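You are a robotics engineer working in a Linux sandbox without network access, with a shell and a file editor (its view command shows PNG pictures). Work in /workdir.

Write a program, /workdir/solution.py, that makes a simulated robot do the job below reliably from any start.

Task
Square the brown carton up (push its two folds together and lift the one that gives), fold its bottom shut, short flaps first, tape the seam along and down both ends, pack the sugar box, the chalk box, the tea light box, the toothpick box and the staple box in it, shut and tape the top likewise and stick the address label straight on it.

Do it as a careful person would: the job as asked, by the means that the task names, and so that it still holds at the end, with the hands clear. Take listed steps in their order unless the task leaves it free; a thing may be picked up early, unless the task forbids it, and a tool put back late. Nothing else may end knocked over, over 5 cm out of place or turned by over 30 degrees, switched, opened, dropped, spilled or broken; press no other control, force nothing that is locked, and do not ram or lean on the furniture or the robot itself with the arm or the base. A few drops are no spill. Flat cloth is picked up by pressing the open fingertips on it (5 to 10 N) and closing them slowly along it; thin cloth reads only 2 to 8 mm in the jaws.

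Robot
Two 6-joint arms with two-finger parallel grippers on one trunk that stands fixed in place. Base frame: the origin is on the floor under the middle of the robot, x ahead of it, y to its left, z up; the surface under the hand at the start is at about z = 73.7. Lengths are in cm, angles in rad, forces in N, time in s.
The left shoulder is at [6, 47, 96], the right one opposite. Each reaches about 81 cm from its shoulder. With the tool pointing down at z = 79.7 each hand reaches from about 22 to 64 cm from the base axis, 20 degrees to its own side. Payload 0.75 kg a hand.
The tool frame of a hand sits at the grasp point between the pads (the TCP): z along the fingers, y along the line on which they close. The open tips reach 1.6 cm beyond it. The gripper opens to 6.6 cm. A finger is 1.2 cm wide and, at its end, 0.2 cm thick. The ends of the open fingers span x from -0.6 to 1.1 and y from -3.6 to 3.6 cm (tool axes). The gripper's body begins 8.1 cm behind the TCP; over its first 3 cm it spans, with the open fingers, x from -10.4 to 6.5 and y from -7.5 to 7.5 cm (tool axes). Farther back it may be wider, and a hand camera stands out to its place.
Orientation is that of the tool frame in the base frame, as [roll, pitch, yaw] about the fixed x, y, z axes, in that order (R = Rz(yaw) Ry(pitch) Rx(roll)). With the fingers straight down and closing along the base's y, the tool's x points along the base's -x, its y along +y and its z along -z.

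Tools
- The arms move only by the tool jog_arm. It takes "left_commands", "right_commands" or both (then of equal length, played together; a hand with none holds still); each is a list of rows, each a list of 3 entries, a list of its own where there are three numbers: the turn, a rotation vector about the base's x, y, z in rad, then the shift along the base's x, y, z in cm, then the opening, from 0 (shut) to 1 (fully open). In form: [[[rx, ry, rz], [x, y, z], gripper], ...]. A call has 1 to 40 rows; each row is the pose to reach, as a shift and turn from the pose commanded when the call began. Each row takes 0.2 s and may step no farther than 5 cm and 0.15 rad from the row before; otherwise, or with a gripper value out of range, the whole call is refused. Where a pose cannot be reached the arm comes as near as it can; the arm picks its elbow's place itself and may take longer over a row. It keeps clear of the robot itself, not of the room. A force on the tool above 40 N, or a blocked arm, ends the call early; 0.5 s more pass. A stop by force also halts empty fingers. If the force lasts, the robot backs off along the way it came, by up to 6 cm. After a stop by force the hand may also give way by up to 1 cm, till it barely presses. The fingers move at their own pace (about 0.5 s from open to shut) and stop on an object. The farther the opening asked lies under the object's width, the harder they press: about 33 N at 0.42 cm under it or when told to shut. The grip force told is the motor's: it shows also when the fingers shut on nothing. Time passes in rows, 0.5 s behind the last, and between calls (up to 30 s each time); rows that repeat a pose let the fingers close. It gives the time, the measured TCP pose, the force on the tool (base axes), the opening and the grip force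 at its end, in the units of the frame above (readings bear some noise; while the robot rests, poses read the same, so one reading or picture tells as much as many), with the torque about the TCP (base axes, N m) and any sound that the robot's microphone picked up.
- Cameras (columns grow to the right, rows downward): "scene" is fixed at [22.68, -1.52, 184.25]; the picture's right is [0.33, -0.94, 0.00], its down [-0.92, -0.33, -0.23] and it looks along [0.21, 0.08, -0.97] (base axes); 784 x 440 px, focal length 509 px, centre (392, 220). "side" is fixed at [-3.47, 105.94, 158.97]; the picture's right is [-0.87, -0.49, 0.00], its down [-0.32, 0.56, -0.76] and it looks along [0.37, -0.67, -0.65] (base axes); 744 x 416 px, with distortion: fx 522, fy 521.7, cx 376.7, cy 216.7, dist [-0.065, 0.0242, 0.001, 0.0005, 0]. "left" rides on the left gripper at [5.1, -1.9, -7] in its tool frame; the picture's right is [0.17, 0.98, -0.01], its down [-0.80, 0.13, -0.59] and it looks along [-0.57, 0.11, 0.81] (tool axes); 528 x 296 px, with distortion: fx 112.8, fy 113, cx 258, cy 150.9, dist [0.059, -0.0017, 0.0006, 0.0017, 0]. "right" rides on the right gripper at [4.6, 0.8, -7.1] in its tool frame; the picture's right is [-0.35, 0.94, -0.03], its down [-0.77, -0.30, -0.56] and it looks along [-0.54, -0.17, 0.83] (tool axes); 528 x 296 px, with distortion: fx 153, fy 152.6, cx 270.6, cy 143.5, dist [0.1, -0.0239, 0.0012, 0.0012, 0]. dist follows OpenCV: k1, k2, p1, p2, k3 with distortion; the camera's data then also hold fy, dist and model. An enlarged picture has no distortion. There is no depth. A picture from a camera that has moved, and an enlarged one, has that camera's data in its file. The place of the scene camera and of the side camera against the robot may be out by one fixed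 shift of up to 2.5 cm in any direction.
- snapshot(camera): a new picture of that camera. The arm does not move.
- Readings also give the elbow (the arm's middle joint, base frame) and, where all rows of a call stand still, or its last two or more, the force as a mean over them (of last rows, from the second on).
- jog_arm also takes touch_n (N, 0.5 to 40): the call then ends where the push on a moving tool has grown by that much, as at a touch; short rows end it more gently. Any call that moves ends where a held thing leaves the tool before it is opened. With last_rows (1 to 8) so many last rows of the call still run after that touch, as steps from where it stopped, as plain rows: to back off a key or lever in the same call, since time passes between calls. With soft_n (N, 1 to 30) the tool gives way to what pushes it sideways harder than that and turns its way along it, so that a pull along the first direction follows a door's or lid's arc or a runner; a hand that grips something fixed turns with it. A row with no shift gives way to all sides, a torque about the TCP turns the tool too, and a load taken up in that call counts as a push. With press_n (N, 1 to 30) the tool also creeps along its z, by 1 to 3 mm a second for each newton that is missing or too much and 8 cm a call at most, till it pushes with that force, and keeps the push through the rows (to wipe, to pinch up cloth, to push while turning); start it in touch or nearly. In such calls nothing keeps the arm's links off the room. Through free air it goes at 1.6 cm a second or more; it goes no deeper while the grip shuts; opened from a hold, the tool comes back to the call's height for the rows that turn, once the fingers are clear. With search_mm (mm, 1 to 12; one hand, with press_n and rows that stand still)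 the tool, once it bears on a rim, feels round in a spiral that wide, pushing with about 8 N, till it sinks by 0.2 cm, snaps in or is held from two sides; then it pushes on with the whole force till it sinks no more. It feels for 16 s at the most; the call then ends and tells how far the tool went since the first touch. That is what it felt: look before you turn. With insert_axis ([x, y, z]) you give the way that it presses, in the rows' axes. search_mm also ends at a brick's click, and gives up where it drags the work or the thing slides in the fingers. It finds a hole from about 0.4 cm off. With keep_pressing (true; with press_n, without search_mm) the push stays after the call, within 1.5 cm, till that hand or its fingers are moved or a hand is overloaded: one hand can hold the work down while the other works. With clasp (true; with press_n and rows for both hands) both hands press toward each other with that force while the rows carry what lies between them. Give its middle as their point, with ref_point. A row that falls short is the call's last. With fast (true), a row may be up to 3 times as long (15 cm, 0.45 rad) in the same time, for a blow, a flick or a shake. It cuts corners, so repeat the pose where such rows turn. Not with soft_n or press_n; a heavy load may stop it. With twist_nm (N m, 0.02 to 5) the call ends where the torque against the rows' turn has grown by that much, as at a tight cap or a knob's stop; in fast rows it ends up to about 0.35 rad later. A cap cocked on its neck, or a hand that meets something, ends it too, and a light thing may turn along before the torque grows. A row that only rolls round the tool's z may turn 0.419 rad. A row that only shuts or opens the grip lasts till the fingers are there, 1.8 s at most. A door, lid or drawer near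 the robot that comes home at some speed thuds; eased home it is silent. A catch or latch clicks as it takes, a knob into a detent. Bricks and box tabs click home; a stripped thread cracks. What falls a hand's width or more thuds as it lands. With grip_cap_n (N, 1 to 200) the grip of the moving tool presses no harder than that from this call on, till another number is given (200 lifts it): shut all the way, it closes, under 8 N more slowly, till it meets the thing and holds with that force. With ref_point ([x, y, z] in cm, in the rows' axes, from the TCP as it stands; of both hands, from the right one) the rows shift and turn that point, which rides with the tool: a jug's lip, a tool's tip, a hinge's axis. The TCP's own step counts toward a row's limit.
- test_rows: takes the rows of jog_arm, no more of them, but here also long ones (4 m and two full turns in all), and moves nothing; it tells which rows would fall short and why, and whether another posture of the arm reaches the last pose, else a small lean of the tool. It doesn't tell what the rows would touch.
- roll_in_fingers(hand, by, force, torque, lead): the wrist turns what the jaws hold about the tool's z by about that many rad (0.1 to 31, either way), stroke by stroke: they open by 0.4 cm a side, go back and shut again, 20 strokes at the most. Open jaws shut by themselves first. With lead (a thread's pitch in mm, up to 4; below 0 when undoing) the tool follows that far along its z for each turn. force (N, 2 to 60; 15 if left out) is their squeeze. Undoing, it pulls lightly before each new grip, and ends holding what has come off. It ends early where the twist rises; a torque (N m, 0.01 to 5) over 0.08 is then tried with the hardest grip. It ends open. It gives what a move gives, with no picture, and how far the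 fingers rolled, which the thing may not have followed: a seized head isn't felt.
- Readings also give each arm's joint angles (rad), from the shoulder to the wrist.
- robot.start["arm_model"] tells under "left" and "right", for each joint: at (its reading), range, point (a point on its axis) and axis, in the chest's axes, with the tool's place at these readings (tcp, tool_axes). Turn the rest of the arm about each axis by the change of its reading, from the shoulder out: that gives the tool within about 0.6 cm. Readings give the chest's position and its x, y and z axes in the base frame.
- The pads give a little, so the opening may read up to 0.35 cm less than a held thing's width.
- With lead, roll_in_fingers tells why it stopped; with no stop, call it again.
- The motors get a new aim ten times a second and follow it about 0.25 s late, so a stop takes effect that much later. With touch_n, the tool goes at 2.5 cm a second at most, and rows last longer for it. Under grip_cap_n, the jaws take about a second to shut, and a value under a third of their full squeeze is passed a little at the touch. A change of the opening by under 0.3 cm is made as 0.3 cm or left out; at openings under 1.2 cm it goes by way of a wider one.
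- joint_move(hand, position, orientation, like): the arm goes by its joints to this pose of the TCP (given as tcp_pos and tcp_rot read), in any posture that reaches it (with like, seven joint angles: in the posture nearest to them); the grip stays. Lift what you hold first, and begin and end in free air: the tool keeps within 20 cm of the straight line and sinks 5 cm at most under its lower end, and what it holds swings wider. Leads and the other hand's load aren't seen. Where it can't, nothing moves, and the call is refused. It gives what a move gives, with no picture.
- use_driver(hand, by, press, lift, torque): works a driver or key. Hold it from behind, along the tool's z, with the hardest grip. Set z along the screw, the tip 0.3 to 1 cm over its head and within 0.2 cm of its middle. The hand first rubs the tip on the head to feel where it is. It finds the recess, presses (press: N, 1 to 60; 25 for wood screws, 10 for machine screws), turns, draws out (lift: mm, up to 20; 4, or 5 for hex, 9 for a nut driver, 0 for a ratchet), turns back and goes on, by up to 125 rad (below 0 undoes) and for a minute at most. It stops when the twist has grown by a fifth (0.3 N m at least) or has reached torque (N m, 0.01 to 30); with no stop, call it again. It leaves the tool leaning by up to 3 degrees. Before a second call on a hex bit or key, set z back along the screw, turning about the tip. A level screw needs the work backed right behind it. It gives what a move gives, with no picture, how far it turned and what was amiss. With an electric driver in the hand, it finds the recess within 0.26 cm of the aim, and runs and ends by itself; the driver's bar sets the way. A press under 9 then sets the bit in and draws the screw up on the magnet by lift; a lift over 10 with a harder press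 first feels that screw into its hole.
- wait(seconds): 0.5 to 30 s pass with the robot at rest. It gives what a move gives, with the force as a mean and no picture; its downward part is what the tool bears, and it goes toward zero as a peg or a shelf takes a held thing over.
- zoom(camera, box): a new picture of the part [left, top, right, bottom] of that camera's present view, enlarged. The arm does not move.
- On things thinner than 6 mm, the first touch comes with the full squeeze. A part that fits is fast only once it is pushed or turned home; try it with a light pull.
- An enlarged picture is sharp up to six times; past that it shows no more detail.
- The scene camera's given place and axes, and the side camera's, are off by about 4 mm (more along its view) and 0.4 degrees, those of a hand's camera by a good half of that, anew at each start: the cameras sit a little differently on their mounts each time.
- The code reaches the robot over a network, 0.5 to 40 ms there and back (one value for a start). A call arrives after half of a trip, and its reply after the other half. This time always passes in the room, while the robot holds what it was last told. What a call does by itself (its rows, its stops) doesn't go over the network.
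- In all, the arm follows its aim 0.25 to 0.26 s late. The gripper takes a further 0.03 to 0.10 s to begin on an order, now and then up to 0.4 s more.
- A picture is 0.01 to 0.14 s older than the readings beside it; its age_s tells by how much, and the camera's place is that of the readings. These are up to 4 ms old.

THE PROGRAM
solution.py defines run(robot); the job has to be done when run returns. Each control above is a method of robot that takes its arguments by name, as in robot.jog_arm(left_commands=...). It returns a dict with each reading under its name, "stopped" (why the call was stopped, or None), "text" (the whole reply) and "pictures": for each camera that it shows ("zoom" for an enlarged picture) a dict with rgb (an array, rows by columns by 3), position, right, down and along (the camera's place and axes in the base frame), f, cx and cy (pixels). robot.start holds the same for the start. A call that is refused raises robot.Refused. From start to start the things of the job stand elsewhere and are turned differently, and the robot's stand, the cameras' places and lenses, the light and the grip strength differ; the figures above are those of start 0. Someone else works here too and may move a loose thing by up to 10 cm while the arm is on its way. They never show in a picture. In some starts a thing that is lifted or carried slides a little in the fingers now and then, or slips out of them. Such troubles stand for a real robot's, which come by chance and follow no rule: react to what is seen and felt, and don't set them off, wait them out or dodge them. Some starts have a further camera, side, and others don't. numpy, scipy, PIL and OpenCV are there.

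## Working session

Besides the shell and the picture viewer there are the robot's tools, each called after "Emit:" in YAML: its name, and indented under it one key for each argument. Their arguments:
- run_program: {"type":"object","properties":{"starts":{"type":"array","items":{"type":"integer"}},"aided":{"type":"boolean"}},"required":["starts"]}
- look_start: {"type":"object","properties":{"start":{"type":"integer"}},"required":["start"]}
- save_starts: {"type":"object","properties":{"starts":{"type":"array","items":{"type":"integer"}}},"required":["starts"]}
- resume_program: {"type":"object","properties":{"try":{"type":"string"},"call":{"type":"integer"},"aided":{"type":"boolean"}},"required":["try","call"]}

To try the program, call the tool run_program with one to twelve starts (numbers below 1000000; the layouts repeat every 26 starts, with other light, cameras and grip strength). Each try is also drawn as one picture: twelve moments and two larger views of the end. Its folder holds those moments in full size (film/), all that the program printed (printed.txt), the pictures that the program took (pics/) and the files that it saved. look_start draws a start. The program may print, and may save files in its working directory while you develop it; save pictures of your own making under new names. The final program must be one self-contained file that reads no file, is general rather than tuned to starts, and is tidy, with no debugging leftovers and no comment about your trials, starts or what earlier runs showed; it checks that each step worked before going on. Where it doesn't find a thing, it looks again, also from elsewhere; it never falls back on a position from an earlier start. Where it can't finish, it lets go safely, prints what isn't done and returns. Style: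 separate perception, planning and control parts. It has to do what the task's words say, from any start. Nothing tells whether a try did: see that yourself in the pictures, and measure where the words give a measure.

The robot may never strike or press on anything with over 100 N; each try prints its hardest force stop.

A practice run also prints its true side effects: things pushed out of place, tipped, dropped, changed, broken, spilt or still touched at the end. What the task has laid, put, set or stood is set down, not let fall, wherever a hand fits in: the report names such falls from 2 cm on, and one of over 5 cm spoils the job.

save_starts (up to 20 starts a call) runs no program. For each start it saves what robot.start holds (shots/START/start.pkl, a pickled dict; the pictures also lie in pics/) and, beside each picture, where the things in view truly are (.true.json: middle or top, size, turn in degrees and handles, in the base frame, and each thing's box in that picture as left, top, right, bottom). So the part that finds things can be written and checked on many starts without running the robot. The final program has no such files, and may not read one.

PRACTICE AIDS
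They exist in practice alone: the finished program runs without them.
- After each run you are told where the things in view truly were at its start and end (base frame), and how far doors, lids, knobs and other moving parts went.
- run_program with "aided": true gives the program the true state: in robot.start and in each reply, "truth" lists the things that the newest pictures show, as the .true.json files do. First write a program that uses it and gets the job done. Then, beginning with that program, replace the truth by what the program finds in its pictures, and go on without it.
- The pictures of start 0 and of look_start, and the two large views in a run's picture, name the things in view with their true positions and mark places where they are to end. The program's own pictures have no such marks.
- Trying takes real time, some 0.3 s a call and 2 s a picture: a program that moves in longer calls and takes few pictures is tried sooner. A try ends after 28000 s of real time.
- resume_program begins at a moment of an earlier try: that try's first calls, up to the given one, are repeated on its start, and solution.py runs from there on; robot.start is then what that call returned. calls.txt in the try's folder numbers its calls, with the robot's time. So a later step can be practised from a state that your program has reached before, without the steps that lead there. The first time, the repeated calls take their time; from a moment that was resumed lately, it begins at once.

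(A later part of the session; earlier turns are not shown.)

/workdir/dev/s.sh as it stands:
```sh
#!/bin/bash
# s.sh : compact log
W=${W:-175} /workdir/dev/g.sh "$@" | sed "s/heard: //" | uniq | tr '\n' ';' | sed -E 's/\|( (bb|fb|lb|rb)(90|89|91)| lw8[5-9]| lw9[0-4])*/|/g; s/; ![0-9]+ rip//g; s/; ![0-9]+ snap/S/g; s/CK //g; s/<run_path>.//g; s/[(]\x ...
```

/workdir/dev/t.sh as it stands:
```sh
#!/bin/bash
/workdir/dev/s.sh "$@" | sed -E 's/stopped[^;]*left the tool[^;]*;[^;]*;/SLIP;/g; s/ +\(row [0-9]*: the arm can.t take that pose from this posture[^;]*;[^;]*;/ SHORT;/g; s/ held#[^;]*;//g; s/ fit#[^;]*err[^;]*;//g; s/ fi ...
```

Emit:
run_program:
  starts: [1051,1052,1053,1054,1055,1056,1057,1058,1059,1060,1061,1062]
  aided: true

```text
start 1051: the program ran to its end; ended at 1574 s after 800 calls; force stops 0; side effects: none; picture: runs/152_start1051/film.png
truly, at the start (base frame, cm): brown carton middle [42.0, 7.6, 73.2], turned -97.0 degrees; sugar box middle [54.4, 48.4, 74.8], turned -65.0 degrees; brown carton inside top [37.6, 8.1, 80.9], turned -97.0 degrees; chalk box middle [47.6, 29.0, 74.1], turned -57.0 degrees; tea light box middle [63.1, 10.0, 74.7], turned 108.0 degrees; toothpick box middle [38.4, 37.5, 74.7], turned 22.0 degrees; staple box middle [61.8, 30.2, 74.3], turned 144.0 degrees; address label middle [53.1, -44.1, 80.6], turned -101.0 degrees; brown carton back bottom flap middle [31.4, -6.2, 74.1], turned to 0.0 degrees (shut 90.0, open 0.0); brown carton back wall middle [40.2, -7.3, 74.1], turned to 178.0 degrees (shut 90.0, open 0.0); brown carton front bottom flap middle [33.2, 8.6, 73.2], turned to 0.0 degrees (shut 90.0, open 0.0); brown carton left bottom flap middle [33.9, 11.6, 73.9], turned to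 0.0 degrees (shut 90.0, open 0.0); brown carton left wall middle [42.4, 10.6, 73.9], turned to 2.0 degrees (shut 90.0, open 0.0); brown carton back top flap middle [49.0, -8.4, 74.1], turned to 0.0 degrees (shut 90.0, open 0.0); brown carton left top flap middle [50.8, 9.5, 73.9], turned to 0.0 degrees (shut 90.0, open 0.0); red tape gun middle [43.8, -26.3, 75.9], turned 23.0 degrees
truly, at the end (base frame, cm): brown carton middle [45.7, 10.4, 78.3], turned -37.0 degrees; sugar box middle [40.5, 4.1, 75.2], turned -126.0 degrees; brown carton inside top [41.1, 4.3, 73.8], turned -37.0 degrees; chalk box middle [41.0, 4.6, 78.1], turned -125.0 degrees; tea light box middle [45.9, 0.4, 75.5], turned -127.0 degrees; toothpick box middle [34.3, 8.6, 75.5], turned -127.0 degrees; staple box middle [42.1, 6.1, 80.5], turned -127.0 degrees; address label middle [39.9, 1.7, 83.5], turned 53.0 degrees
truly, parts that move: brown carton back bottom flap turns from 90 (shut) to 0 (open) degrees: 0 at the start, -0.9 to 90.3 on the way, 90 at the end; brown carton back wall turns from 90 (shut) to 0 (open) degrees: 178 at the start, 45 to 178 on the way, 90.5 at the end; brown carton front bottom flap turns from 90 (shut) to 0 (open) degrees: 0 at the start, 0 to 90.3 on the way, 90 at the end; brown carton left bottom flap turns from 90 (shut) to 0 (open) degrees: 0 at the start, -13.4 to 123.6 on the way, 89.7 at the end; brown carton left wall turns from 90 (shut) to 0 (open) degrees: 2 at the start, 2 to 135 on the way, 89.5 at the end; brown carton back top flap turns from 90 (shut) to 0 (open) degrees: 0 at the start, -99.6 to 90.3 on the way, 90.3 at the end; brown carton left top flap turns from 90 (shut) to 0 (open) degrees: 0 at the start, -13.2 to 123.1 on the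 way, 90 at the end; brown carton front top flap turns from 90 (shut) to 0 (open) degrees: 0 at the start, -4.7 to 90.3 on the way, 90.2 at the end

start 1052: the program ran to its end; ended at 1411 s after 622 calls; force stops 1, the hardest at 40 N; side effects: none; picture: runs/152_start1052/film.png
truly, at the start (base frame, cm): brown carton middle [35.1, 17.1, 73.2], turned -79.0 degrees; sugar box middle [29.8, 56.0, 74.8], turned -147.0 degrees; brown carton inside top [30.7, 16.2, 80.9], turned -79.0 degrees; chalk box middle [54.5, 22.0, 74.1], turned 103.0 degrees; tea light box middle [43.4, 36.7, 74.7], turned -80.0 degrees; toothpick box middle [51.1, 37.8, 74.7], turned 133.0 degrees; staple box middle [42.9, 48.6, 74.3], turned 112.0 degrees; address label middle [45.9, -31.3, 80.5], turned -82.0 degrees; brown carton back bottom flap middle [29.3, 0.7, 74.1], turned to 0.0 degrees (shut 90.0, open 0.0); brown carton back wall middle [38.0, 2.4, 74.1], turned to 178.0 degrees (shut 90.0, open 0.0); brown carton front bottom flap middle [26.3, 15.4, 73.2], turned to 0.0 degrees (shut 90.0, open 0.0); brown carton back top flap middle [46.7, 4.1, 74.1], turned to 0.0 degrees (shut 90.0, open 0.0); brown carton left bottom flap middle [26.1, 18.4, 73.9], turned to 0.0 degrees (shut 90.0, open 0.0); brown carton left wall middle [34.5, 20.1, 73.9], turned to 2.0 degrees (shut 90.0, open 0.0); red tape gun middle [44.3, -17.6, 75.9], turned 22.0 degrees; brown carton front top flap middle [43.8, 18.8, 73.2], turned to 0.0 degrees (shut 90.0, open 0.0)
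truly, at the end (base frame, cm): brown carton middle [60.3, -0.6, 78.3], turned -37.0 degrees; sugar box middle [55.0, -7.3, 75.2], turned 53.0 degrees; brown carton inside top [55.7, -6.7, 73.8], turned -37.0 degrees; chalk box middle [55.1, -7.3, 78.1], turned 53.0 degrees; tea light box middle [59.8, -11.3, 75.4], turned -130.0 degrees; toothpick box middle [48.4, -2.9, 75.5], turned 53.0 degrees; staple box middle [56.5, -5.6, 80.5], turned 52.0 degrees; address label middle [45.8, -31.3, 80.5], turned -83.0 degrees
truly, parts that move: brown carton back bottom flap turns from 90 (shut) to 0 (open) degrees: 0 at the start, -0.1 to 90.3 on the way, 90 at the end; brown carton back wall turns from 90 (shut) to 0 (open) degrees: 178 at the start, 45 to 178 on the way, 90.1 at the end; brown carton front bottom flap turns from 90 (shut) to 0 (open) degrees: 0 at the start, 0 to 90.3 on the way, 90 at the end; brown carton back top flap turns from 90 (shut) to 0 (open) degrees: 0 at the start, -99.8 to 90.3 on the way, 90.2 at the end; brown carton left bottom flap turns from 90 (shut) to 0 (open) degrees: 0 at the start, -14.6 to 129 on the way, 89.7 at the end; brown carton left wall turns from 90 (shut) to 0 (open) degrees: 2 at the start, 2 to 135 on the way, 89.9 at the end; brown carton front top flap turns from 90 (shut) to 0 (open) degrees: 0 at the start, -5.1 to 90.3 on the way, 90.3 at the end; brown carton left top flap turns from 90 (shut) to 0 (open) degrees: 0 at the start, -13.5 to 127.6 on the way, 90 at the end

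start 1053: the program ran to its end; ended at 1590 s after 776 calls; force stops 0; side effects: none; picture: runs/152_start1053/film.png
truly, at the start (base frame, cm): brown carton middle [45.8, 6.3, 74.0], turned -92.0 degrees; sugar box middle [59.3, 35.3, 75.7], turned -153.0 degrees; brown carton inside top [41.4, 6.4, 81.7], turned -92.0 degrees; chalk box middle [45.0, 36.5, 75.0], turned -11.0 degrees; tea light box middle [64.6, 24.2, 75.6], turned -24.0 degrees; toothpick box middle [44.9, 26.9, 75.6], turned 89.0 degrees; staple box middle [40.8, 43.8, 75.2], turned -166.0 degrees; address label middle [42.9, -43.7, 81.4], turned -92.0 degrees; brown carton back bottom flap middle [36.4, -8.4, 75.0], turned to 0.0 degrees (shut 90.0, open 0.0); brown carton left bottom flap middle [37.4, 9.6, 74.7], turned to 0.0 degrees (shut 90.0, open 0.0); brown carton right bottom flap middle [36.6, -11.4, 74.3], turned to -0.0 degrees (shut 90.0, open 0.0); brown carton front bottom flap middle [36.9, 6.6, 74.0], turned to 0.0 degrees (shut 90.0, open 0.0); brown carton back wall middle [45.2, -8.7, 75.0], turned to 178.0 degrees (shut 90.0, open 0.0); brown carton left wall middle [45.9, 9.3, 74.7], turned to 2.0 degrees (shut 90.0, open 0.0); brown carton right wall middle [45.1, -11.7, 74.3], turned to 2.0 degrees (shut 90.0, open 0.0); brown carton back top flap middle [54.1, -9.1, 75.0], turned to 0.0 degrees (shut 90.0, open 0.0)
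truly, at the end (base frame, cm): brown carton middle [45.9, 10.4, 79.1], turned -35.0 degrees; sugar box middle [40.4, 3.5, 76.0], turned 55.0 degrees; brown carton inside top [41.4, 4.1, 74.6], turned -35.0 degrees; chalk box middle [41.0, 4.3, 78.9], turned -124.0 degrees; tea light box middle [45.9, 0.0, 76.3], turned -125.0 degrees; toothpick box middle [34.2, 8.4, 76.3], turned 53.0 degrees; staple box middle [41.9, 5.6, 81.3], turned 55.0 degrees; address label middle [39.6, 1.8, 84.4], turned 55.0 degrees
truly, parts that move: brown carton back bottom flap turns from 90 (shut) to 0 (open) degrees: 0 at the start, -0.9 to 90.3 on the way, 90 at the end; brown carton left bottom flap turns from 90 (shut) to 0 (open) degrees: 0 at the start, -13.7 to 127.8 on the way, 89.7 at the end; brown carton right bottom flap turns from 90 (shut) to 0 (open) degrees: -0 at the start, -13.9 to 129.9 on the way, 89.7 at the end; brown carton front bottom flap turns from 90 (shut) to 0 (open) degrees: 0 at the start, 0 to 90.3 on the way, 90 at the end; brown carton back wall turns from 90 (shut) to 0 (open) degrees: 178 at the start, 45 to 178 on the way, 88.2 at the end; brown carton left wall turns from 90 (shut) to 0 (open) degrees: 2 at the start, 2 to 135 on the way, 91.8 at the end; brown carton right wall turns from 90 (shut) to 0 (open) degrees: 2 at the start, 2 to 135 on the way, 91.8 at the end; brown carton back top flap turns from 90 (shut) to 0 (open) degrees: 0 at the start, -95.3 to 90.3 on the way, 90.3 at the end

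start 1054: the program ran to its end; ended at 1571 s after 771 calls; force stops 0; side effects: none; picture: runs/152_start1054/film.png
truly, at the start (base frame, cm): brown carton middle [43.1, 7.3, 73.3], turned -103.0 degrees; sugar box middle [61.7, 14.7, 75.0], turned -65.0 degrees; brown carton inside top [38.8, 8.2, 81.0], turned -103.0 degrees; chalk box middle [55.7, 49.0, 74.3], turned 105.0 degrees; tea light box middle [50.8, 22.8, 74.9], turned -112.0 degrees; toothpick box middle [54.8, 34.7, 74.9], turned -123.0 degrees; staple box middle [42.2, 31.5, 74.5], turned 32.0 degrees; address label middle [35.7, -41.6, 80.7], turned -137.0 degrees; brown carton back bottom flap middle [31.2, -5.4, 74.2], turned to 0.0 degrees (shut 90.0, open 0.0); brown carton back wall middle [39.8, -7.4, 74.2], turned to 178.0 degrees (shut 90.0, open 0.0); brown carton back top flap middle [48.5, -9.3, 74.2], turned to 0.0 degrees (shut 90.0, open 0.0); brown carton front bottom flap middle [34.4, 9.2, 73.3], turned to 0.0 degrees (shut 90.0, open 0.0); brown carton left bottom flap middle [35.5, 12.1, 74.0], turned to 0.0 degrees (shut 90.0, open 0.0); brown carton left wall middle [43.8, 10.2, 74.0], turned to 2.0 degrees (shut 90.0, open 0.0); brown carton front top flap middle [51.8, 5.3, 73.3], turned to 0.0 degrees (shut 90.0, open 0.0); brown carton left top flap middle [52.1, 8.3, 74.0], turned to 0.0 degrees (shut 90.0, open 0.0)
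truly, at the end (base frame, cm): brown carton middle [45.7, 11.2, 78.4], turned -39.0 degrees; sugar box middle [40.1, 5.3, 75.3], turned -128.0 degrees; brown carton inside top [40.9, 5.2, 73.9], turned -39.0 degrees; chalk box middle [39.7, 4.9, 78.2], turned 51.0 degrees; tea light box middle [45.3, 0.8, 75.6], turned -127.0 degrees; toothpick box middle [34.0, 9.9, 75.6], turned 49.0 degrees; staple box middle [41.7, 6.9, 80.6], turned -128.0 degrees; address label middle [39.0, 3.0, 83.6], turned 50.0 degrees
truly, parts that move: brown carton back bottom flap turns from 90 (shut) to 0 (open) degrees: 0 at the start, -1.3 to 90.3 on the way, 90 at the end; brown carton back wall turns from 90 (shut) to 0 (open) degrees: 178 at the start, 45 to 178 on the way, 88.2 at the end; brown carton back top flap turns from 90 (shut) to 0 (open) degrees: 0 at the start, -97.6 to 90.3 on the way, 90.3 at the end; brown carton front bottom flap turns from 90 (shut) to 0 (open) degrees: 0 at the start, -1.1 to 90.3 on the way, 90 at the end; brown carton left bottom flap turns from 90 (shut) to 0 (open) degrees: 0 at the start, -13.5 to 128.6 on the way, 89.7 at the end; brown carton left wall turns from 90 (shut) to 0 (open) degrees: 2 at the start, 2 to 135 on the way, 91.8 at the end; brown carton front top flap turns from 90 (shut) to 0 (open) degrees: 0 at the start, -4.6 to 90.3 on the way, 90.2 at the end; brown carton left top flap turns from 90 (shut) to 0 (open) degrees: 0 at the start, -13.8 to 125.4 on the way, 90 at the end

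start 1055: the program ran to its end; ended at 95 s after 42 calls; force stops 0; side effects: none; picture: runs/152_start1055/film.png
truly, at the start (base frame, cm): brown carton middle [43.0, 25.5, 73.3], turned -85.0 degrees; sugar box middle [26.9, 59.3, 74.9], turned -95.0 degrees; brown carton inside top [38.6, 25.1, 81.0], turned -85.0 degrees; chalk box middle [51.5, 45.1, 74.2], turned -98.0 degrees; tea light box middle [28.4, 46.0, 74.8], turned -94.0 degrees; toothpick box middle [37.6, 54.4, 74.8], turned -74.0 degrees; staple box middle [24.7, 34.6, 74.4], turned 108.0 degrees; address label middle [44.2, -26.7, 80.7], turned -90.0 degrees; brown carton back bottom flap middle [35.5, 9.8, 74.2], turned to 0.0 degrees (shut 90.0, open 0.0); brown carton back wall middle [44.3, 10.6, 74.2], turned to 178.0 degrees (shut 90.0, open 0.0); brown carton front bottom flap middle [34.2, 24.7, 73.3], turned to 0.0 degrees (shut 90.0, open 0.0); brown carton left bottom flap middle [34.3, 27.8, 74.0], turned to 0.0 degrees (shut 90.0, open 0.0); red tape gun middle [49.5, -9.5, 76.0], turned 9.0 degrees; brown carton back top flap middle [53.2, 11.3, 74.2], turned to 0.0 degrees (shut 90.0, open 0.0); brown carton left wall middle [42.8, 28.5, 74.0], turned to 2.0 degrees (shut 90.0, open 0.0); brown carton left top flap middle [51.2, 29.2, 74.0], turned to 0.0 degrees (shut 90.0, open 0.0)
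truly, at the end (base frame, cm): brown carton middle [43.0, 25.5, 73.3], turned -85.0 degrees; sugar box middle [26.9, 59.3, 74.9], turned -95.0 degrees; brown carton inside top [38.6, 25.1, 81.0], turned -85.0 degrees; chalk box middle [51.5, 45.1, 74.2], turned -98.0 degrees; tea light box middle [28.4, 46.0, 74.8], turned -94.0 degrees; toothpick box middle [37.6, 54.4, 74.8], turned -74.0 degrees; staple box middle [24.7, 34.6, 74.4], turned 108.0 degrees; address label middle [44.2, -26.7, 80.7], turned -90.0 degrees
truly, parts that move: brown carton back bottom flap turns from 90 (shut) to 0 (open) degrees: 0 at the start, 0 to 0 on the way, 0 at the end; brown carton back wall turns from 90 (shut) to 0 (open) degrees: 178 at the start, 178 to 178 on the way, 178 at the end; brown carton front bottom flap turns from 90 (shut) to 0 (open) degrees: 0 at the start, 0 to 0 on the way, 0 at the end; brown carton left bottom flap turns from 90 (shut) to 0 (open) degrees: 0 at the start, 0 to 0 on the way, 0 at the end; brown carton back top flap turns from 90 (shut) to 0 (open) degrees: 0 at the start, 0 to 0 on the way, 0 at the end; brown carton left wall turns from 90 (shut) to 0 (open) degrees: 2 at the start, 2 to 2 on the way, 2 at the end; brown carton left top flap turns from 90 (shut) to 0 (open) degrees: 0 at the start, 0 to 0 on the way, 0 at the end; brown carton front top flap turns from 90 (shut) to 0 (open) degrees: 0 at the start, 0 to 0 on the way, 0 at the end

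start 1056: the program ran to its end; ended at 1671 s after 914 calls; force stops 0; side effects: none; picture: runs/152_start1056/film.png
truly, at the start (base frame, cm): sugar box middle [67.3, 17.7, 76.8], turned 91.0 degrees; brown carton inside top [43.0, 14.7, 82.8], turned -100.0 degrees; chalk box middle [39.8, 37.4, 76.1], turned 96.0 degrees; tea light box middle [31.5, 13.1, 76.7], turned 86.0 degrees; toothpick box middle [34.0, 28.6, 76.7], turned -34.0 degrees; staple box middle [52.9, 45.8, 76.3], turned -88.0 degrees; address label middle [55.0, -39.7, 82.5], turned -110.0 degrees; brown carton back bottom flap middle [36.1, 0.6, 76.0], turned to 0.0 degrees (shut 90.0, open 0.0); brown carton back wall middle [44.9, -0.8, 76.0], turned to 178.0 degrees (shut 90.0, open 0.0); brown carton left bottom flap middle [39.5, 18.3, 75.8], turned to 0.0 degrees (shut 90.0, open 0.0); brown carton front bottom flap middle [38.6, 15.4, 75.1], turned to 0.0 degrees (shut 90.0, open 0.0); brown carton left wall middle [47.9, 16.9, 75.8], turned to 2.0 degrees (shut 90.0, open 0.0); brown carton back top flap middle [53.6, -2.3, 76.0], turned to 0.0 degrees (shut 90.0, open 0.0); red tape gun middle [45.4, -24.2, 77.9], turned 10.0 degrees; brown carton left top flap middle [56.2, 15.5, 75.8], turned to 0.0 degrees (shut 90.0, open 0.0); brown carton front top flap middle [56.1, 12.5, 75.1], turned to 0.0 degrees (shut 90.0, open 0.0)
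truly, at the end (base frame, cm): sugar box middle [40.4, 4.2, 77.1], turned -130.0 degrees; brown carton inside top [40.7, 4.6, 75.7], turned -40.0 degrees; chalk box middle [40.5, 4.4, 80.0], turned 50.0 degrees; tea light box middle [45.1, -0.3, 77.4], turned 50.0 degrees; toothpick box middle [34.4, 9.8, 77.4], turned -131.0 degrees; staple box middle [41.4, 6.1, 82.4], turned -130.0 degrees; address label middle [38.6, 2.0, 85.4], turned 50.0 degrees
truly, parts that move: brown carton back bottom flap turns from 90 (shut) to 0 (open) degrees: 0 at the start, -1.5 to 90.3 on the way, 90 at the end; brown carton back wall turns from 90 (shut) to 0 (open) degrees: 178 at the start, 45 to 178 on the way, 89.3 at the end; brown carton left bottom flap turns from 90 (shut) to 0 (open) degrees: 0 at the start, -15.3 to 125.3 on the way, 89.7 at the end; brown carton front bottom flap turns from 90 (shut) to 0 (open) degrees: 0 at the start, -0.3 to 90.3 on the way, 90 at the end; brown carton left wall turns from 90 (shut) to 0 (open) degrees: 2 at the start, 2 to 135 on the way, 90.7 at the end; brown carton back top flap turns from 90 (shut) to 0 (open) degrees: 0 at the start, -98.6 to 90.3 on the way, 90.3 at the end; brown carton left top flap turns from 90 (shut) to 0 (open) degrees: 0 at the start, -12.8 to 127.3 on the way, 90 at the end; brown carton front top flap turns from 90 (shut) to 0 (open) degrees: 0 at the start, -4.7 to 90.3 on the way, 90.2 at the end

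start 1057: the program ran to its end; ended at 1597 s after 804 calls; force stops 0; side effects: none; picture: runs/152_start1057/film.png
truly, at the start (base frame, cm): brown carton middle [45.7, 2.5, 74.7], turned -80.0 degrees; sugar box middle [64.3, 25.3, 76.3], turned -65.0 degrees; brown carton inside top [41.3, 1.7, 82.4], turned -80.0 degrees; chalk box middle [52.6, 22.8, 75.6], turned -86.0 degrees; tea light box middle [45.8, 31.1, 76.2], turned -101.0 degrees; toothpick box middle [40.5, 44.0, 76.2], turned -41.0 degrees; staple box middle [55.0, 42.6, 75.8], turned 52.0 degrees; address label middle [52.6, -49.5, 82.1], turned -108.0 degrees; brown carton back bottom flap middle [39.6, -13.9, 75.6], turned to 0.0 degrees (shut 90.0, open 0.0); brown carton front bottom flap middle [36.9, 0.9, 74.7], turned to 0.0 degrees (shut 90.0, open 0.0); brown carton left bottom flap middle [36.8, 3.9, 75.4], turned to 0.0 degrees (shut 90.0, open 0.0); brown carton back wall middle [48.3, -12.3, 75.6], turned to 178.0 degrees (shut 90.0, open 0.0); brown carton left wall middle [45.1, 5.4, 75.4], turned to 2.0 degrees (shut 90.0, open 0.0); brown carton back top flap middle [57.1, -10.7, 75.6], turned to 0.0 degrees (shut 90.0, open 0.0); brown carton left top flap middle [53.5, 7.0, 75.4], turned to 0.0 degrees (shut 90.0, open 0.0); brown carton front top flap middle [54.4, 4.1, 74.7], turned to 0.0 degrees (shut 90.0, open 0.0)
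truly, at the end (base frame, cm): brown carton middle [46.7, 9.8, 79.8], turned -40.0 degrees; sugar box middle [41.3, 3.4, 76.7], turned -130.0 degrees; brown carton inside top [41.8, 3.9, 75.3], turned -40.0 degrees; chalk box middle [41.7, 3.8, 79.6], turned -129.0 degrees; tea light box middle [47.3, -1.3, 77.0], turned -129.0 degrees; toothpick box middle [35.8, 8.0, 77.0], turned -129.0 degrees; staple box middle [43.3, 5.6, 82.0], turned -128.0 degrees; address label middle [40.2, 1.4, 85.1], turned 51.0 degrees
truly, parts that move: brown carton back bottom flap turns from 90 (shut) to 0 (open) degrees: 0 at the start, -0.9 to 90.3 on the way, 90 at the end; brown carton front bottom flap turns from 90 (shut) to 0 (open) degrees: 0 at the start, 0 to 90.3 on the way, 90 at the end; brown carton left bottom flap turns from 90 (shut) to 0 (open) degrees: 0 at the start, -14.8 to 131 on the way, 89.7 at the end; brown carton back wall turns from 90 (shut) to 0 (open) degrees: 178 at the start, 45 to 178 on the way, 90.5 at the end; brown carton left wall turns from 90 (shut) to 0 (open) degrees: 2 at the start, 2 to 135 on the way, 89.5 at the end; brown carton back top flap turns from 90 (shut) to 0 (open) degrees: 0 at the start, -97.9 to 90.3 on the way, 90.3 at the end; brown carton left top flap turns from 90 (shut) to 0 (open) degrees: 0 at the start, -13.4 to 133.7 on the way, 90 at the end; brown carton front top flap turns from 90 (shut) to 0 (open) degrees: 0 at the start, -4.5 to 90.3 on the way, 90.2 at the end

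start 1058: the program ran to its end; ended at 1642 s after 757 calls; force stops 0; side effects: none; picture: runs/152_start1058/film.png
truly, at the start (base frame, cm): brown carton middle [46.1, 15.1, 73.9], turned -104.0 degrees; sugar box middle [58.1, 31.8, 75.6], turned 43.0 degrees; brown carton inside top [41.8, 16.2, 81.6], turned -104.0 degrees; chalk box middle [65.6, 15.1, 74.9], turned 61.0 degrees; tea light box middle [50.9, 48.5, 75.5], turned -110.0 degrees; toothpick box middle [45.1, 36.9, 75.5], turned 15.0 degrees; staple box middle [64.5, 41.4, 75.1], turned -37.0 degrees; address label middle [41.4, -36.5, 81.3], turned -104.0 degrees; brown carton back bottom flap middle [33.9, 2.7, 74.9], turned to 0.0 degrees (shut 90.0, open 0.0); brown carton right bottom flap middle [33.5, -0.3, 74.2], turned to -0.0 degrees (shut 90.0, open 0.0); brown carton back wall middle [42.5, 0.5, 74.9], turned to 178.0 degrees (shut 90.0, open 0.0); red tape gun middle [38.6, -18.1, 76.7], turned 13.0 degrees; brown carton back top flap middle [51.1, -1.6, 74.9], turned to 0.0 degrees (shut 90.0, open 0.0); brown carton left bottom flap middle [38.6, 20.1, 74.6], turned to 0.0 degrees (shut 90.0, open 0.0); brown carton front bottom flap middle [37.5, 17.2, 73.9], turned to 0.0 degrees (shut 90.0, open 0.0); brown carton left wall middle [46.9, 18.0, 74.6], turned to 2.0 degrees (shut 90.0, open 0.0)
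truly, at the end (base frame, cm): brown carton middle [45.6, 16.0, 79.0], turned -39.0 degrees; sugar box middle [40.0, 9.4, 75.9], turned -129.0 degrees; brown carton inside top [40.8, 10.0, 74.6], turned -39.0 degrees; chalk box middle [40.4, 9.7, 78.8], turned 52.0 degrees; tea light box middle [45.2, 5.3, 76.2], turned 51.0 degrees; toothpick box middle [34.2, 14.7, 76.2], turned -129.0 degrees; staple box middle [41.9, 11.7, 81.2], turned 52.0 degrees; address label middle [39.2, 7.5, 84.3], turned 51.0 degrees
truly, parts that move: brown carton back bottom flap turns from 90 (shut) to 0 (open) degrees: 0 at the start, -0.3 to 90.3 on the way, 90 at the end; brown carton right bottom flap turns from 90 (shut) to 0 (open) degrees: -0 at the start, -13.3 to 129.6 on the way, 89.7 at the end; brown carton back wall turns from 90 (shut) to 0 (open) degrees: 178 at the start, 45 to 178 on the way, 90.2 at the end; brown carton back top flap turns from 90 (shut) to 0 (open) degrees: 0 at the start, -95 to 90.3 on the way, 90.3 at the end; brown carton left bottom flap turns from 90 (shut) to 0 (open) degrees: 0 at the start, -12.8 to 129.5 on the way, 89.7 at the end; brown carton front bottom flap turns from 90 (shut) to 0 (open) degrees: 0 at the start, 0 to 90.3 on the way, 90 at the end; brown carton left wall turns from 90 (shut) to 0 (open) degrees: 2 at the start, 2 to 135 on the way, 89.8 at the end; brown carton left top flap turns from 90 (shut) to 0 (open) degrees: 0 at the start, -12.3 to 127.9 on the way, 90 at the end

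start 1059: the program ran to its end; ended at 1714 s after 782 calls; force stops 0; side effects: none; picture: runs/152_start1059/film.png
truly, at the start (base frame, cm): brown carton middle [40.2, 15.2, 74.1], turned -78.0 degrees; sugar box middle [34.8, 46.0, 75.7], turned 119.0 degrees; brown carton inside top [35.8, 14.2, 81.7], turned -78.0 degrees; chalk box middle [47.5, 35.4, 75.0], turned 5.0 degrees; tea light box middle [24.8, 46.2, 75.6], turned -142.0 degrees; toothpick box middle [22.1, 31.8, 75.6], turned -83.0 degrees; staple box middle [36.4, 29.0, 75.2], turned -114.0 degrees; address label middle [49.9, -34.1, 81.4], turned -86.0 degrees; brown carton back bottom flap middle [34.7, -1.3, 75.0], turned to 0.0 degrees (shut 90.0, open 0.0); brown carton front bottom flap middle [31.5, 13.3, 74.1], turned to 0.0 degrees (shut 90.0, open 0.0); brown carton left bottom flap middle [31.2, 16.3, 74.7], turned to 0.0 degrees (shut 90.0, open 0.0); brown carton back wall middle [43.4, 0.5, 75.0], turned to 178.0 degrees (shut 90.0, open 0.0); brown carton left wall middle [39.5, 18.1, 74.7], turned to 2.0 degrees (shut 90.0, open 0.0); brown carton back top flap middle [52.0, 2.4, 75.0], turned to 0.0 degrees (shut 90.0, open 0.0); brown carton front top flap middle [48.9, 17.1, 74.1], turned to 0.0 degrees (shut 90.0, open 0.0); brown carton left top flap middle [47.9, 19.9, 74.7], turned to 0.0 degrees (shut 90.0, open 0.0)
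truly, at the end (base frame, cm): brown carton middle [45.6, 10.8, 79.1], turned -41.0 degrees; sugar box middle [39.9, 5.0, 76.0], turned 50.0 degrees; brown carton inside top [40.6, 5.1, 74.7], turned -41.0 degrees; chalk box middle [40.3, 5.4, 78.9], turned -130.0 degrees; tea light box middle [45.2, 0.1, 76.3], turned 55.0 degrees; toothpick box middle [34.0, 9.5, 76.3], turned -126.0 degrees; staple box middle [41.8, 6.9, 81.3], turned -132.0 degrees; address label middle [38.3, 2.9, 84.4], turned 50.0 degrees
truly, parts that move: brown carton back bottom flap turns from 90 (shut) to 0 (open) degrees: 0 at the start, -0.6 to 90.3 on the way, 90 at the end; brown carton front bottom flap turns from 90 (shut) to 0 (open) degrees: 0 at the start, 0 to 90.3 on the way, 90 at the end; brown carton left bottom flap turns from 90 (shut) to 0 (open) degrees: 0 at the start, -14.1 to 126.5 on the way, 89.7 at the end; brown carton back wall turns from 90 (shut) to 0 (open) degrees: 178 at the start, 45 to 178 on the way, 88 at the end; brown carton left wall turns from 90 (shut) to 0 (open) degrees: 2 at the start, 2 to 135 on the way, 92 at the end; brown carton back top flap turns from 90 (shut) to 0 (open) degrees: 0 at the start, -98.8 to 90.3 on the way, 90.3 at the end; brown carton front top flap turns from 90 (shut) to 0 (open) degrees: 0 at the start, -4.6 to 90.3 on the way, 90.2 at the end; brown carton left top flap turns from 90 (shut) to 0 (open) degrees: 0 at the start, -12.9 to 127 on the way, 90 at the end

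start 1060: the program ran to its end; ended at 1526 s after 705 calls; force stops 0; side effects: none; picture: runs/152_start1060/film.png
truly, at the start (base frame, cm): sugar box middle [34.5, 44.3, 76.3], turned -142.0 degrees; brown carton inside top [42.2, 2.9, 82.3], turned -98.0 degrees; chalk box middle [38.3, 25.6, 75.6], turned 102.0 degrees; tea light box middle [25.4, 33.4, 76.2], turned 112.0 degrees; toothpick box middle [29.8, 18.8, 76.2], turned -47.0 degrees; staple box middle [52.2, 25.6, 75.8], turned 176.0 degrees; address label middle [52.6, -46.8, 82.0], turned -100.0 degrees; brown carton back bottom flap middle [35.7, -11.3, 75.6], turned to 0.0 degrees (shut 90.0, open 0.0); brown carton right bottom flap middle [35.7, -14.3, 74.9], turned to -0.0 degrees (shut 90.0, open 0.0); brown carton front bottom flap middle [37.8, 3.6, 74.7], turned to 0.0 degrees (shut 90.0, open 0.0); brown carton back wall middle [44.5, -12.5, 75.6], turned to 178.0 degrees (shut 90.0, open 0.0); brown carton left bottom flap middle [38.6, 6.5, 75.3], turned to 0.0 degrees (shut 90.0, open 0.0); brown carton right wall middle [44.1, -15.5, 74.9], turned to 2.0 degrees (shut 90.0, open 0.0); brown carton left wall middle [47.1, 5.3, 75.3], turned to 2.0 degrees (shut 90.0, open 0.0); brown carton back top flap middle [53.3, -13.8, 75.6], turned to 0.0 degrees (shut 90.0, open 0.0); brown carton right top flap middle [52.5, -16.7, 74.9], turned to -0.0 degrees (shut 90.0, open 0.0)
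truly, at the end (base frame, cm): brown carton middle [46.2, 9.8, 79.7], turned -36.0 degrees; sugar box middle [41.1, 2.9, 76.6], turned 55.0 degrees; brown carton inside top [41.7, 3.6, 75.3], turned -36.0 degrees; chalk box middle [41.1, 3.1, 79.5], turned 55.0 degrees; tea light box middle [46.5, -1.1, 76.9], turned -128.0 degrees; toothpick box middle [34.4, 7.6, 76.9], turned -127.0 degrees; staple box middle [42.5, 4.9, 81.9], turned 56.0 degrees; address label middle [39.8, 1.2, 85.0], turned 54.0 degrees
truly, parts that move: brown carton back bottom flap turns from 90 (shut) to 0 (open) degrees: 0 at the start, 0 to 90.3 on the way, 90 at the end; brown carton right bottom flap turns from 90 (shut) to 0 (open) degrees: -0 at the start, -13.3 to 129.6 on the way, 89.7 at the end; brown carton front bottom flap turns from 90 (shut) to 0 (open) degrees: 0 at the start, 0 to 90.3 on the way, 90 at the end; brown carton back wall turns from 90 (shut) to 0 (open) degrees: 178 at the start, 45 to 178 on the way, 88.8 at the end; brown carton left bottom flap turns from 90 (shut) to 0 (open) degrees: 0 at the start, -13.3 to 129.6 on the way, 89.7 at the end; brown carton right wall turns from 90 (shut) to 0 (open) degrees: 2 at the start, 2 to 135 on the way, 91.2 at the end; brown carton left wall turns from 90 (shut) to 0 (open) degrees: 2 at the start, 2 to 135 on the way, 91.2 at the end; brown carton back top flap turns from 90 (shut) to 0 (open) degrees: 0 at the start, -97 to 90.3 on the way, 90.3 at the end

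start 1061: the program ran to its end; ended at 779 s after 487 calls; force stops 0; side effects: none; picture: runs/152_start1061/film.png
truly, at the start (base frame, cm): sugar box middle [49.1, 11.1, 74.9], turned 82.0 degrees; brown carton inside top [45.0, -10.9, 81.0], turned -111.0 degrees; chalk box middle [58.6, 3.4, 74.2], turned -129.0 degrees; tea light box middle [44.2, 25.7, 74.8], turned 10.0 degrees; toothpick box middle [32.6, -6.5, 74.8], turned 31.0 degrees; staple box middle [53.4, 20.5, 74.4], turned -2.0 degrees; address label middle [36.5, -62.9, 80.6], turned -123.0 degrees; brown carton back bottom flap middle [35.4, -23.3, 74.2], turned to 0.0 degrees (shut 90.0, open 0.0); brown carton right bottom flap middle [34.7, -26.2, 73.6], turned to -0.0 degrees (shut 90.0, open 0.0); brown carton front bottom flap middle [40.8, -9.3, 73.3], turned to 0.0 degrees (shut 90.0, open 0.0); brown carton left bottom flap middle [42.3, -6.6, 73.9], turned to 0.0 degrees (shut 90.0, open 0.0); brown carton back wall middle [43.7, -26.5, 74.2], turned to 178.0 degrees (shut 90.0, open 0.0); brown carton right wall middle [42.6, -29.3, 73.6], turned to 2.0 degrees (shut 90.0, open 0.0); brown carton left wall middle [50.2, -9.7, 73.9], turned to 2.0 degrees (shut 90.0, open 0.0); brown carton back top flap middle [51.9, -29.7, 74.2], turned to 0.0 degrees (shut 90.0, open 0.0); brown carton front top flap middle [57.4, -15.7, 73.3], turned to 0.0 degrees (shut 90.0, open 0.0)
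truly, at the end (base frame, cm): brown carton middle [49.1, -12.5, 73.3], turned -111.0 degrees; sugar box middle [53.6, 32.5, 74.9], turned 133.0 degrees; brown carton inside top [45.0, -10.9, 81.0], turned -111.0 degrees; chalk box middle [58.6, 3.4, 74.2], turned -129.0 degrees; tea light box middle [44.2, 25.7, 74.8], turned 10.0 degrees; toothpick box middle [28.9, -11.9, 74.8], turned 33.0 degrees; staple box middle [53.4, 20.5, 74.4], turned -2.0 degrees; address label middle [36.5, -62.9, 80.6], turned -123.0 degrees; label feeder middle [38.7, -64.3, 76.9], turned -123.0 degrees
truly, parts that move: brown carton back bottom flap turns from 90 (shut) to 0 (open) degrees: 0 at the start, 0 to 0 on the way, 0 at the end; brown carton right bottom flap turns from 90 (shut) to 0 (open) degrees: -0 at the start, -0 to -0 on the way, -0 at the end; brown carton front bottom flap turns from 90 (shut) to 0 (open) degrees: 0 at the start, 0 to 0 on the way, 0 at the end; brown carton left bottom flap turns from 90 (shut) to 0 (open) degrees: 0 at the start, 0 to 0 on the way, 0 at the end; brown carton back wall turns from 90 (shut) to 0 (open) degrees: 178 at the start, 178 to 178 on the way, 178 at the end; brown carton right wall turns from 90 (shut) to 0 (open) degrees: 2 at the start, 2 to 2 on the way, 2 at the end; brown carton left wall turns from 90 (shut) to 0 (open) degrees: 2 at the start, 2 to 2 on the way, 2 at the end; brown carton back top flap turns from 90 (shut) to 0 (open) degrees: 0 at the start, 0 to 0 on the way, 0 at the end

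start 1062: the program ran to its end; ended at 1595 s after 803 calls; force stops 0; side effects: none; picture: runs/152_start1062/film.png
truly, at the start (base frame, cm): brown carton middle [37.1, 4.3, 75.0], turned -76.0 degrees; sugar box middle [42.3, 31.5, 76.6], turned -23.0 degrees; brown carton inside top [32.8, 3.2, 82.7], turned -76.0 degrees; chalk box middle [64.1, 15.5, 75.9], turned -27.0 degrees; tea light box middle [61.7, 30.0, 76.5], turned 170.0 degrees; toothpick box middle [49.1, 45.1, 76.5], turned 127.0 degrees; staple box middle [28.4, 32.4, 76.1], turned 71.0 degrees; address label middle [35.9, -42.1, 82.3], turned -86.0 degrees; brown carton back wall middle [40.8, -10.2, 75.9], turned to 178.0 degrees (shut 90.0, open 0.0); brown carton left wall middle [36.3, 7.3, 75.7], turned to 2.0 degrees (shut 90.0, open 0.0); brown carton front bottom flap middle [28.5, 2.1, 75.0], turned to 0.0 degrees (shut 90.0, open 0.0); brown carton back bottom flap middle [32.2, -12.4, 75.9], turned to 0.1 degrees (shut 90.0, open 0.0); brown carton left bottom flap middle [28.1, 5.1, 75.7], turned to 0.0 degrees (shut 90.0, open 0.0); brown carton front top flap middle [45.7, 6.6, 75.0], turned to 0.0 degrees (shut 90.0, open 0.0); brown carton back top flap middle [49.4, -8.0, 75.9], turned to 0.0 degrees (shut 90.0, open 0.0); brown carton left top flap middle [44.6, 9.4, 75.7], turned to 0.0 degrees (shut 90.0, open 0.0)
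truly, at the end (base frame, cm): brown carton middle [45.6, 11.4, 80.0], turned -36.0 degrees; sugar box middle [40.2, 4.6, 76.9], turned -125.0 degrees; brown carton inside top [41.1, 5.2, 75.6], turned -36.0 degrees; chalk box middle [40.4, 4.7, 79.8], turned -126.0 degrees; tea light box middle [45.6, 0.0, 77.2], turned 45.0 degrees; toothpick box middle [33.7, 9.1, 77.2], turned 53.0 degrees; staple box middle [41.5, 6.3, 82.2], turned 54.0 degrees; address label middle [39.0, 2.8, 85.3], turned 55.0 degrees
truly, parts that move: brown carton back wall turns from 90 (shut) to 0 (open) degrees: 178 at the start, 45 to 178 on the way, 88.6 at the end; brown carton left wall turns from 90 (shut) to 0 (open) degrees: 2 at the start, 2 to 135 on the way, 91.4 at the end; brown carton front bottom flap turns from 90 (shut) to 0 (open) degrees: 0 at the start, 0 to 90.3 on the way, 90 at the end; brown carton back bottom flap turns from 90 (shut) to 0 (open) degrees: 0.1 at the start, 0 to 90.3 on the way, 90 at the end; brown carton left bottom flap turns from 90 (shut) to 0 (open) degrees: 0 at the start, -15.4 to 128.7 on the way, 89.7 at the end; brown carton front top flap turns from 90 (shut) to 0 (open) degrees: 0 at the start, -5 to 90.3 on the way, 90.2 at the end; brown carton back top flap turns from 90 (shut) to 0 (open) degrees: 0 at the start, -97.2 to 90.3 on the way, 90.3 at the end; brown carton left top flap turns from 90 (shut) to 0 (open) degrees: 0 at the start, -13.3 to 129.3 on the way, 90 at the end
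```

```bash
cd /workdir; dev/t.sh | cut -c1-700
```

```text
runs/152_start1051;76;MOVED#77 chalk box [47.6 29 74.1] [52.3 27.7 74.1];MOVED#78 chalk box [52.3 27.7 74.1] [53.9 27.3 74.1];132;195;290;550;601;702;758;783;label [-2.7 -0.9 4.9] 0.0 [83.5, 83.6]
runs/152_start1052;65;115;178;264;454;505; !595 stopped in row 5 (right hand):  40 N;again;again: the right hand cannot get at the carton's end.;FAIL [steps tape_top tape persist tape_seam slide_carton both] Halt: the right hand cannot
runs/152_start1053;69;138;201;289;529;580;683;737;761;label [-2.8 -0.2 5.1] 0.0 [84.3, 84.4]
runs/152_start1054;69;127;190;281;524;575;677;733;756;label [-2.2 -0.5 5.2] -1.0 [83.6, 83.7]
runs/152_start1055;FAIL [steps calibrate survey seek_boxes seek first] Halt: the chalk box is nowhere to be seen
runs/152_start1056;74;124;187;284;MOVED#424 brown carton [42.1 6.1 80.2] [43.3 5 80.2];MOVED#425 sugar box [67.3 17.7 76.8] [68.6 22.4 76.8];MOVED#461 sugar box [68.7 22.7 76.8] [60.3 23.7 76.8]; !540 SLIP;again; !600 SLIP; !601 SLIP; the commanded pose is now th;again;646; !648 left hand SHORT;699; !775 right hand  (row 2: the arm would meet the robot's body; short by 3.0 cm and 0.122 rad) rip [-0.75, 0.84, 1.1S; !783 right hand SHORT;804;862;895;label [-3.4 0 5.1] 0.0 [85.4, 85.5]
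runs/152_start1057;73;107;170;again: the tape gun has slid in the fingers.;299;559;621;723;779;787;label [-2.8 -0.4 5.4] 1.0 [85.0, 85.1]
runs/152_start1058;65;MOVED#77 sugar box [58.1 31.8 75.6] [53.5 34.7 75.6];142;205;291;MOVED#444 chalk box [65.6 15.1 74.9] [59.1 19 74.9];510;561;657;709;744;label [-2.7 -0.4 5] 0.0 [84.2, 84.3]
runs/152_start1059;64;138;201;290;502;563;673;726;769;label [-3.5 -0.3 5.1] 1.0 [84.3, 84.4]
runs/152_start1060;65;122;185;271;SLID#362 tea light box [0.3 -1.8 0.5];MOVED#386 brown carton [42.7 6 79.7] [44 5.1 79.7];461;512;612;665;692;label [-2.6 -0.1 4.9] 0.0 [84.9, 85.0]
runs/152_start1061;83;MOVED#96 toothpick box [32.6 -6.5 74.8] [31.2 -8.6 74.8];MOVED#97 toothpick box [31.2 -8.6 74.8] [28.9 -11.9 74.8];again: the toothpick box cannot be gripped where it lies now.;again: the toothpick box is out of reach.;FAIL [steps square_up persist attempt open_carton touch_folds persist] Halt: the toothpi
runs/152_start1062;69;122;185;275; !375 SLIP;again; !469 SLIP;again;555;606; !624 right hand SHORT;707;765;788;label [-3.2 0.4 5.1] 1.0 [85.2, 85.3];
```

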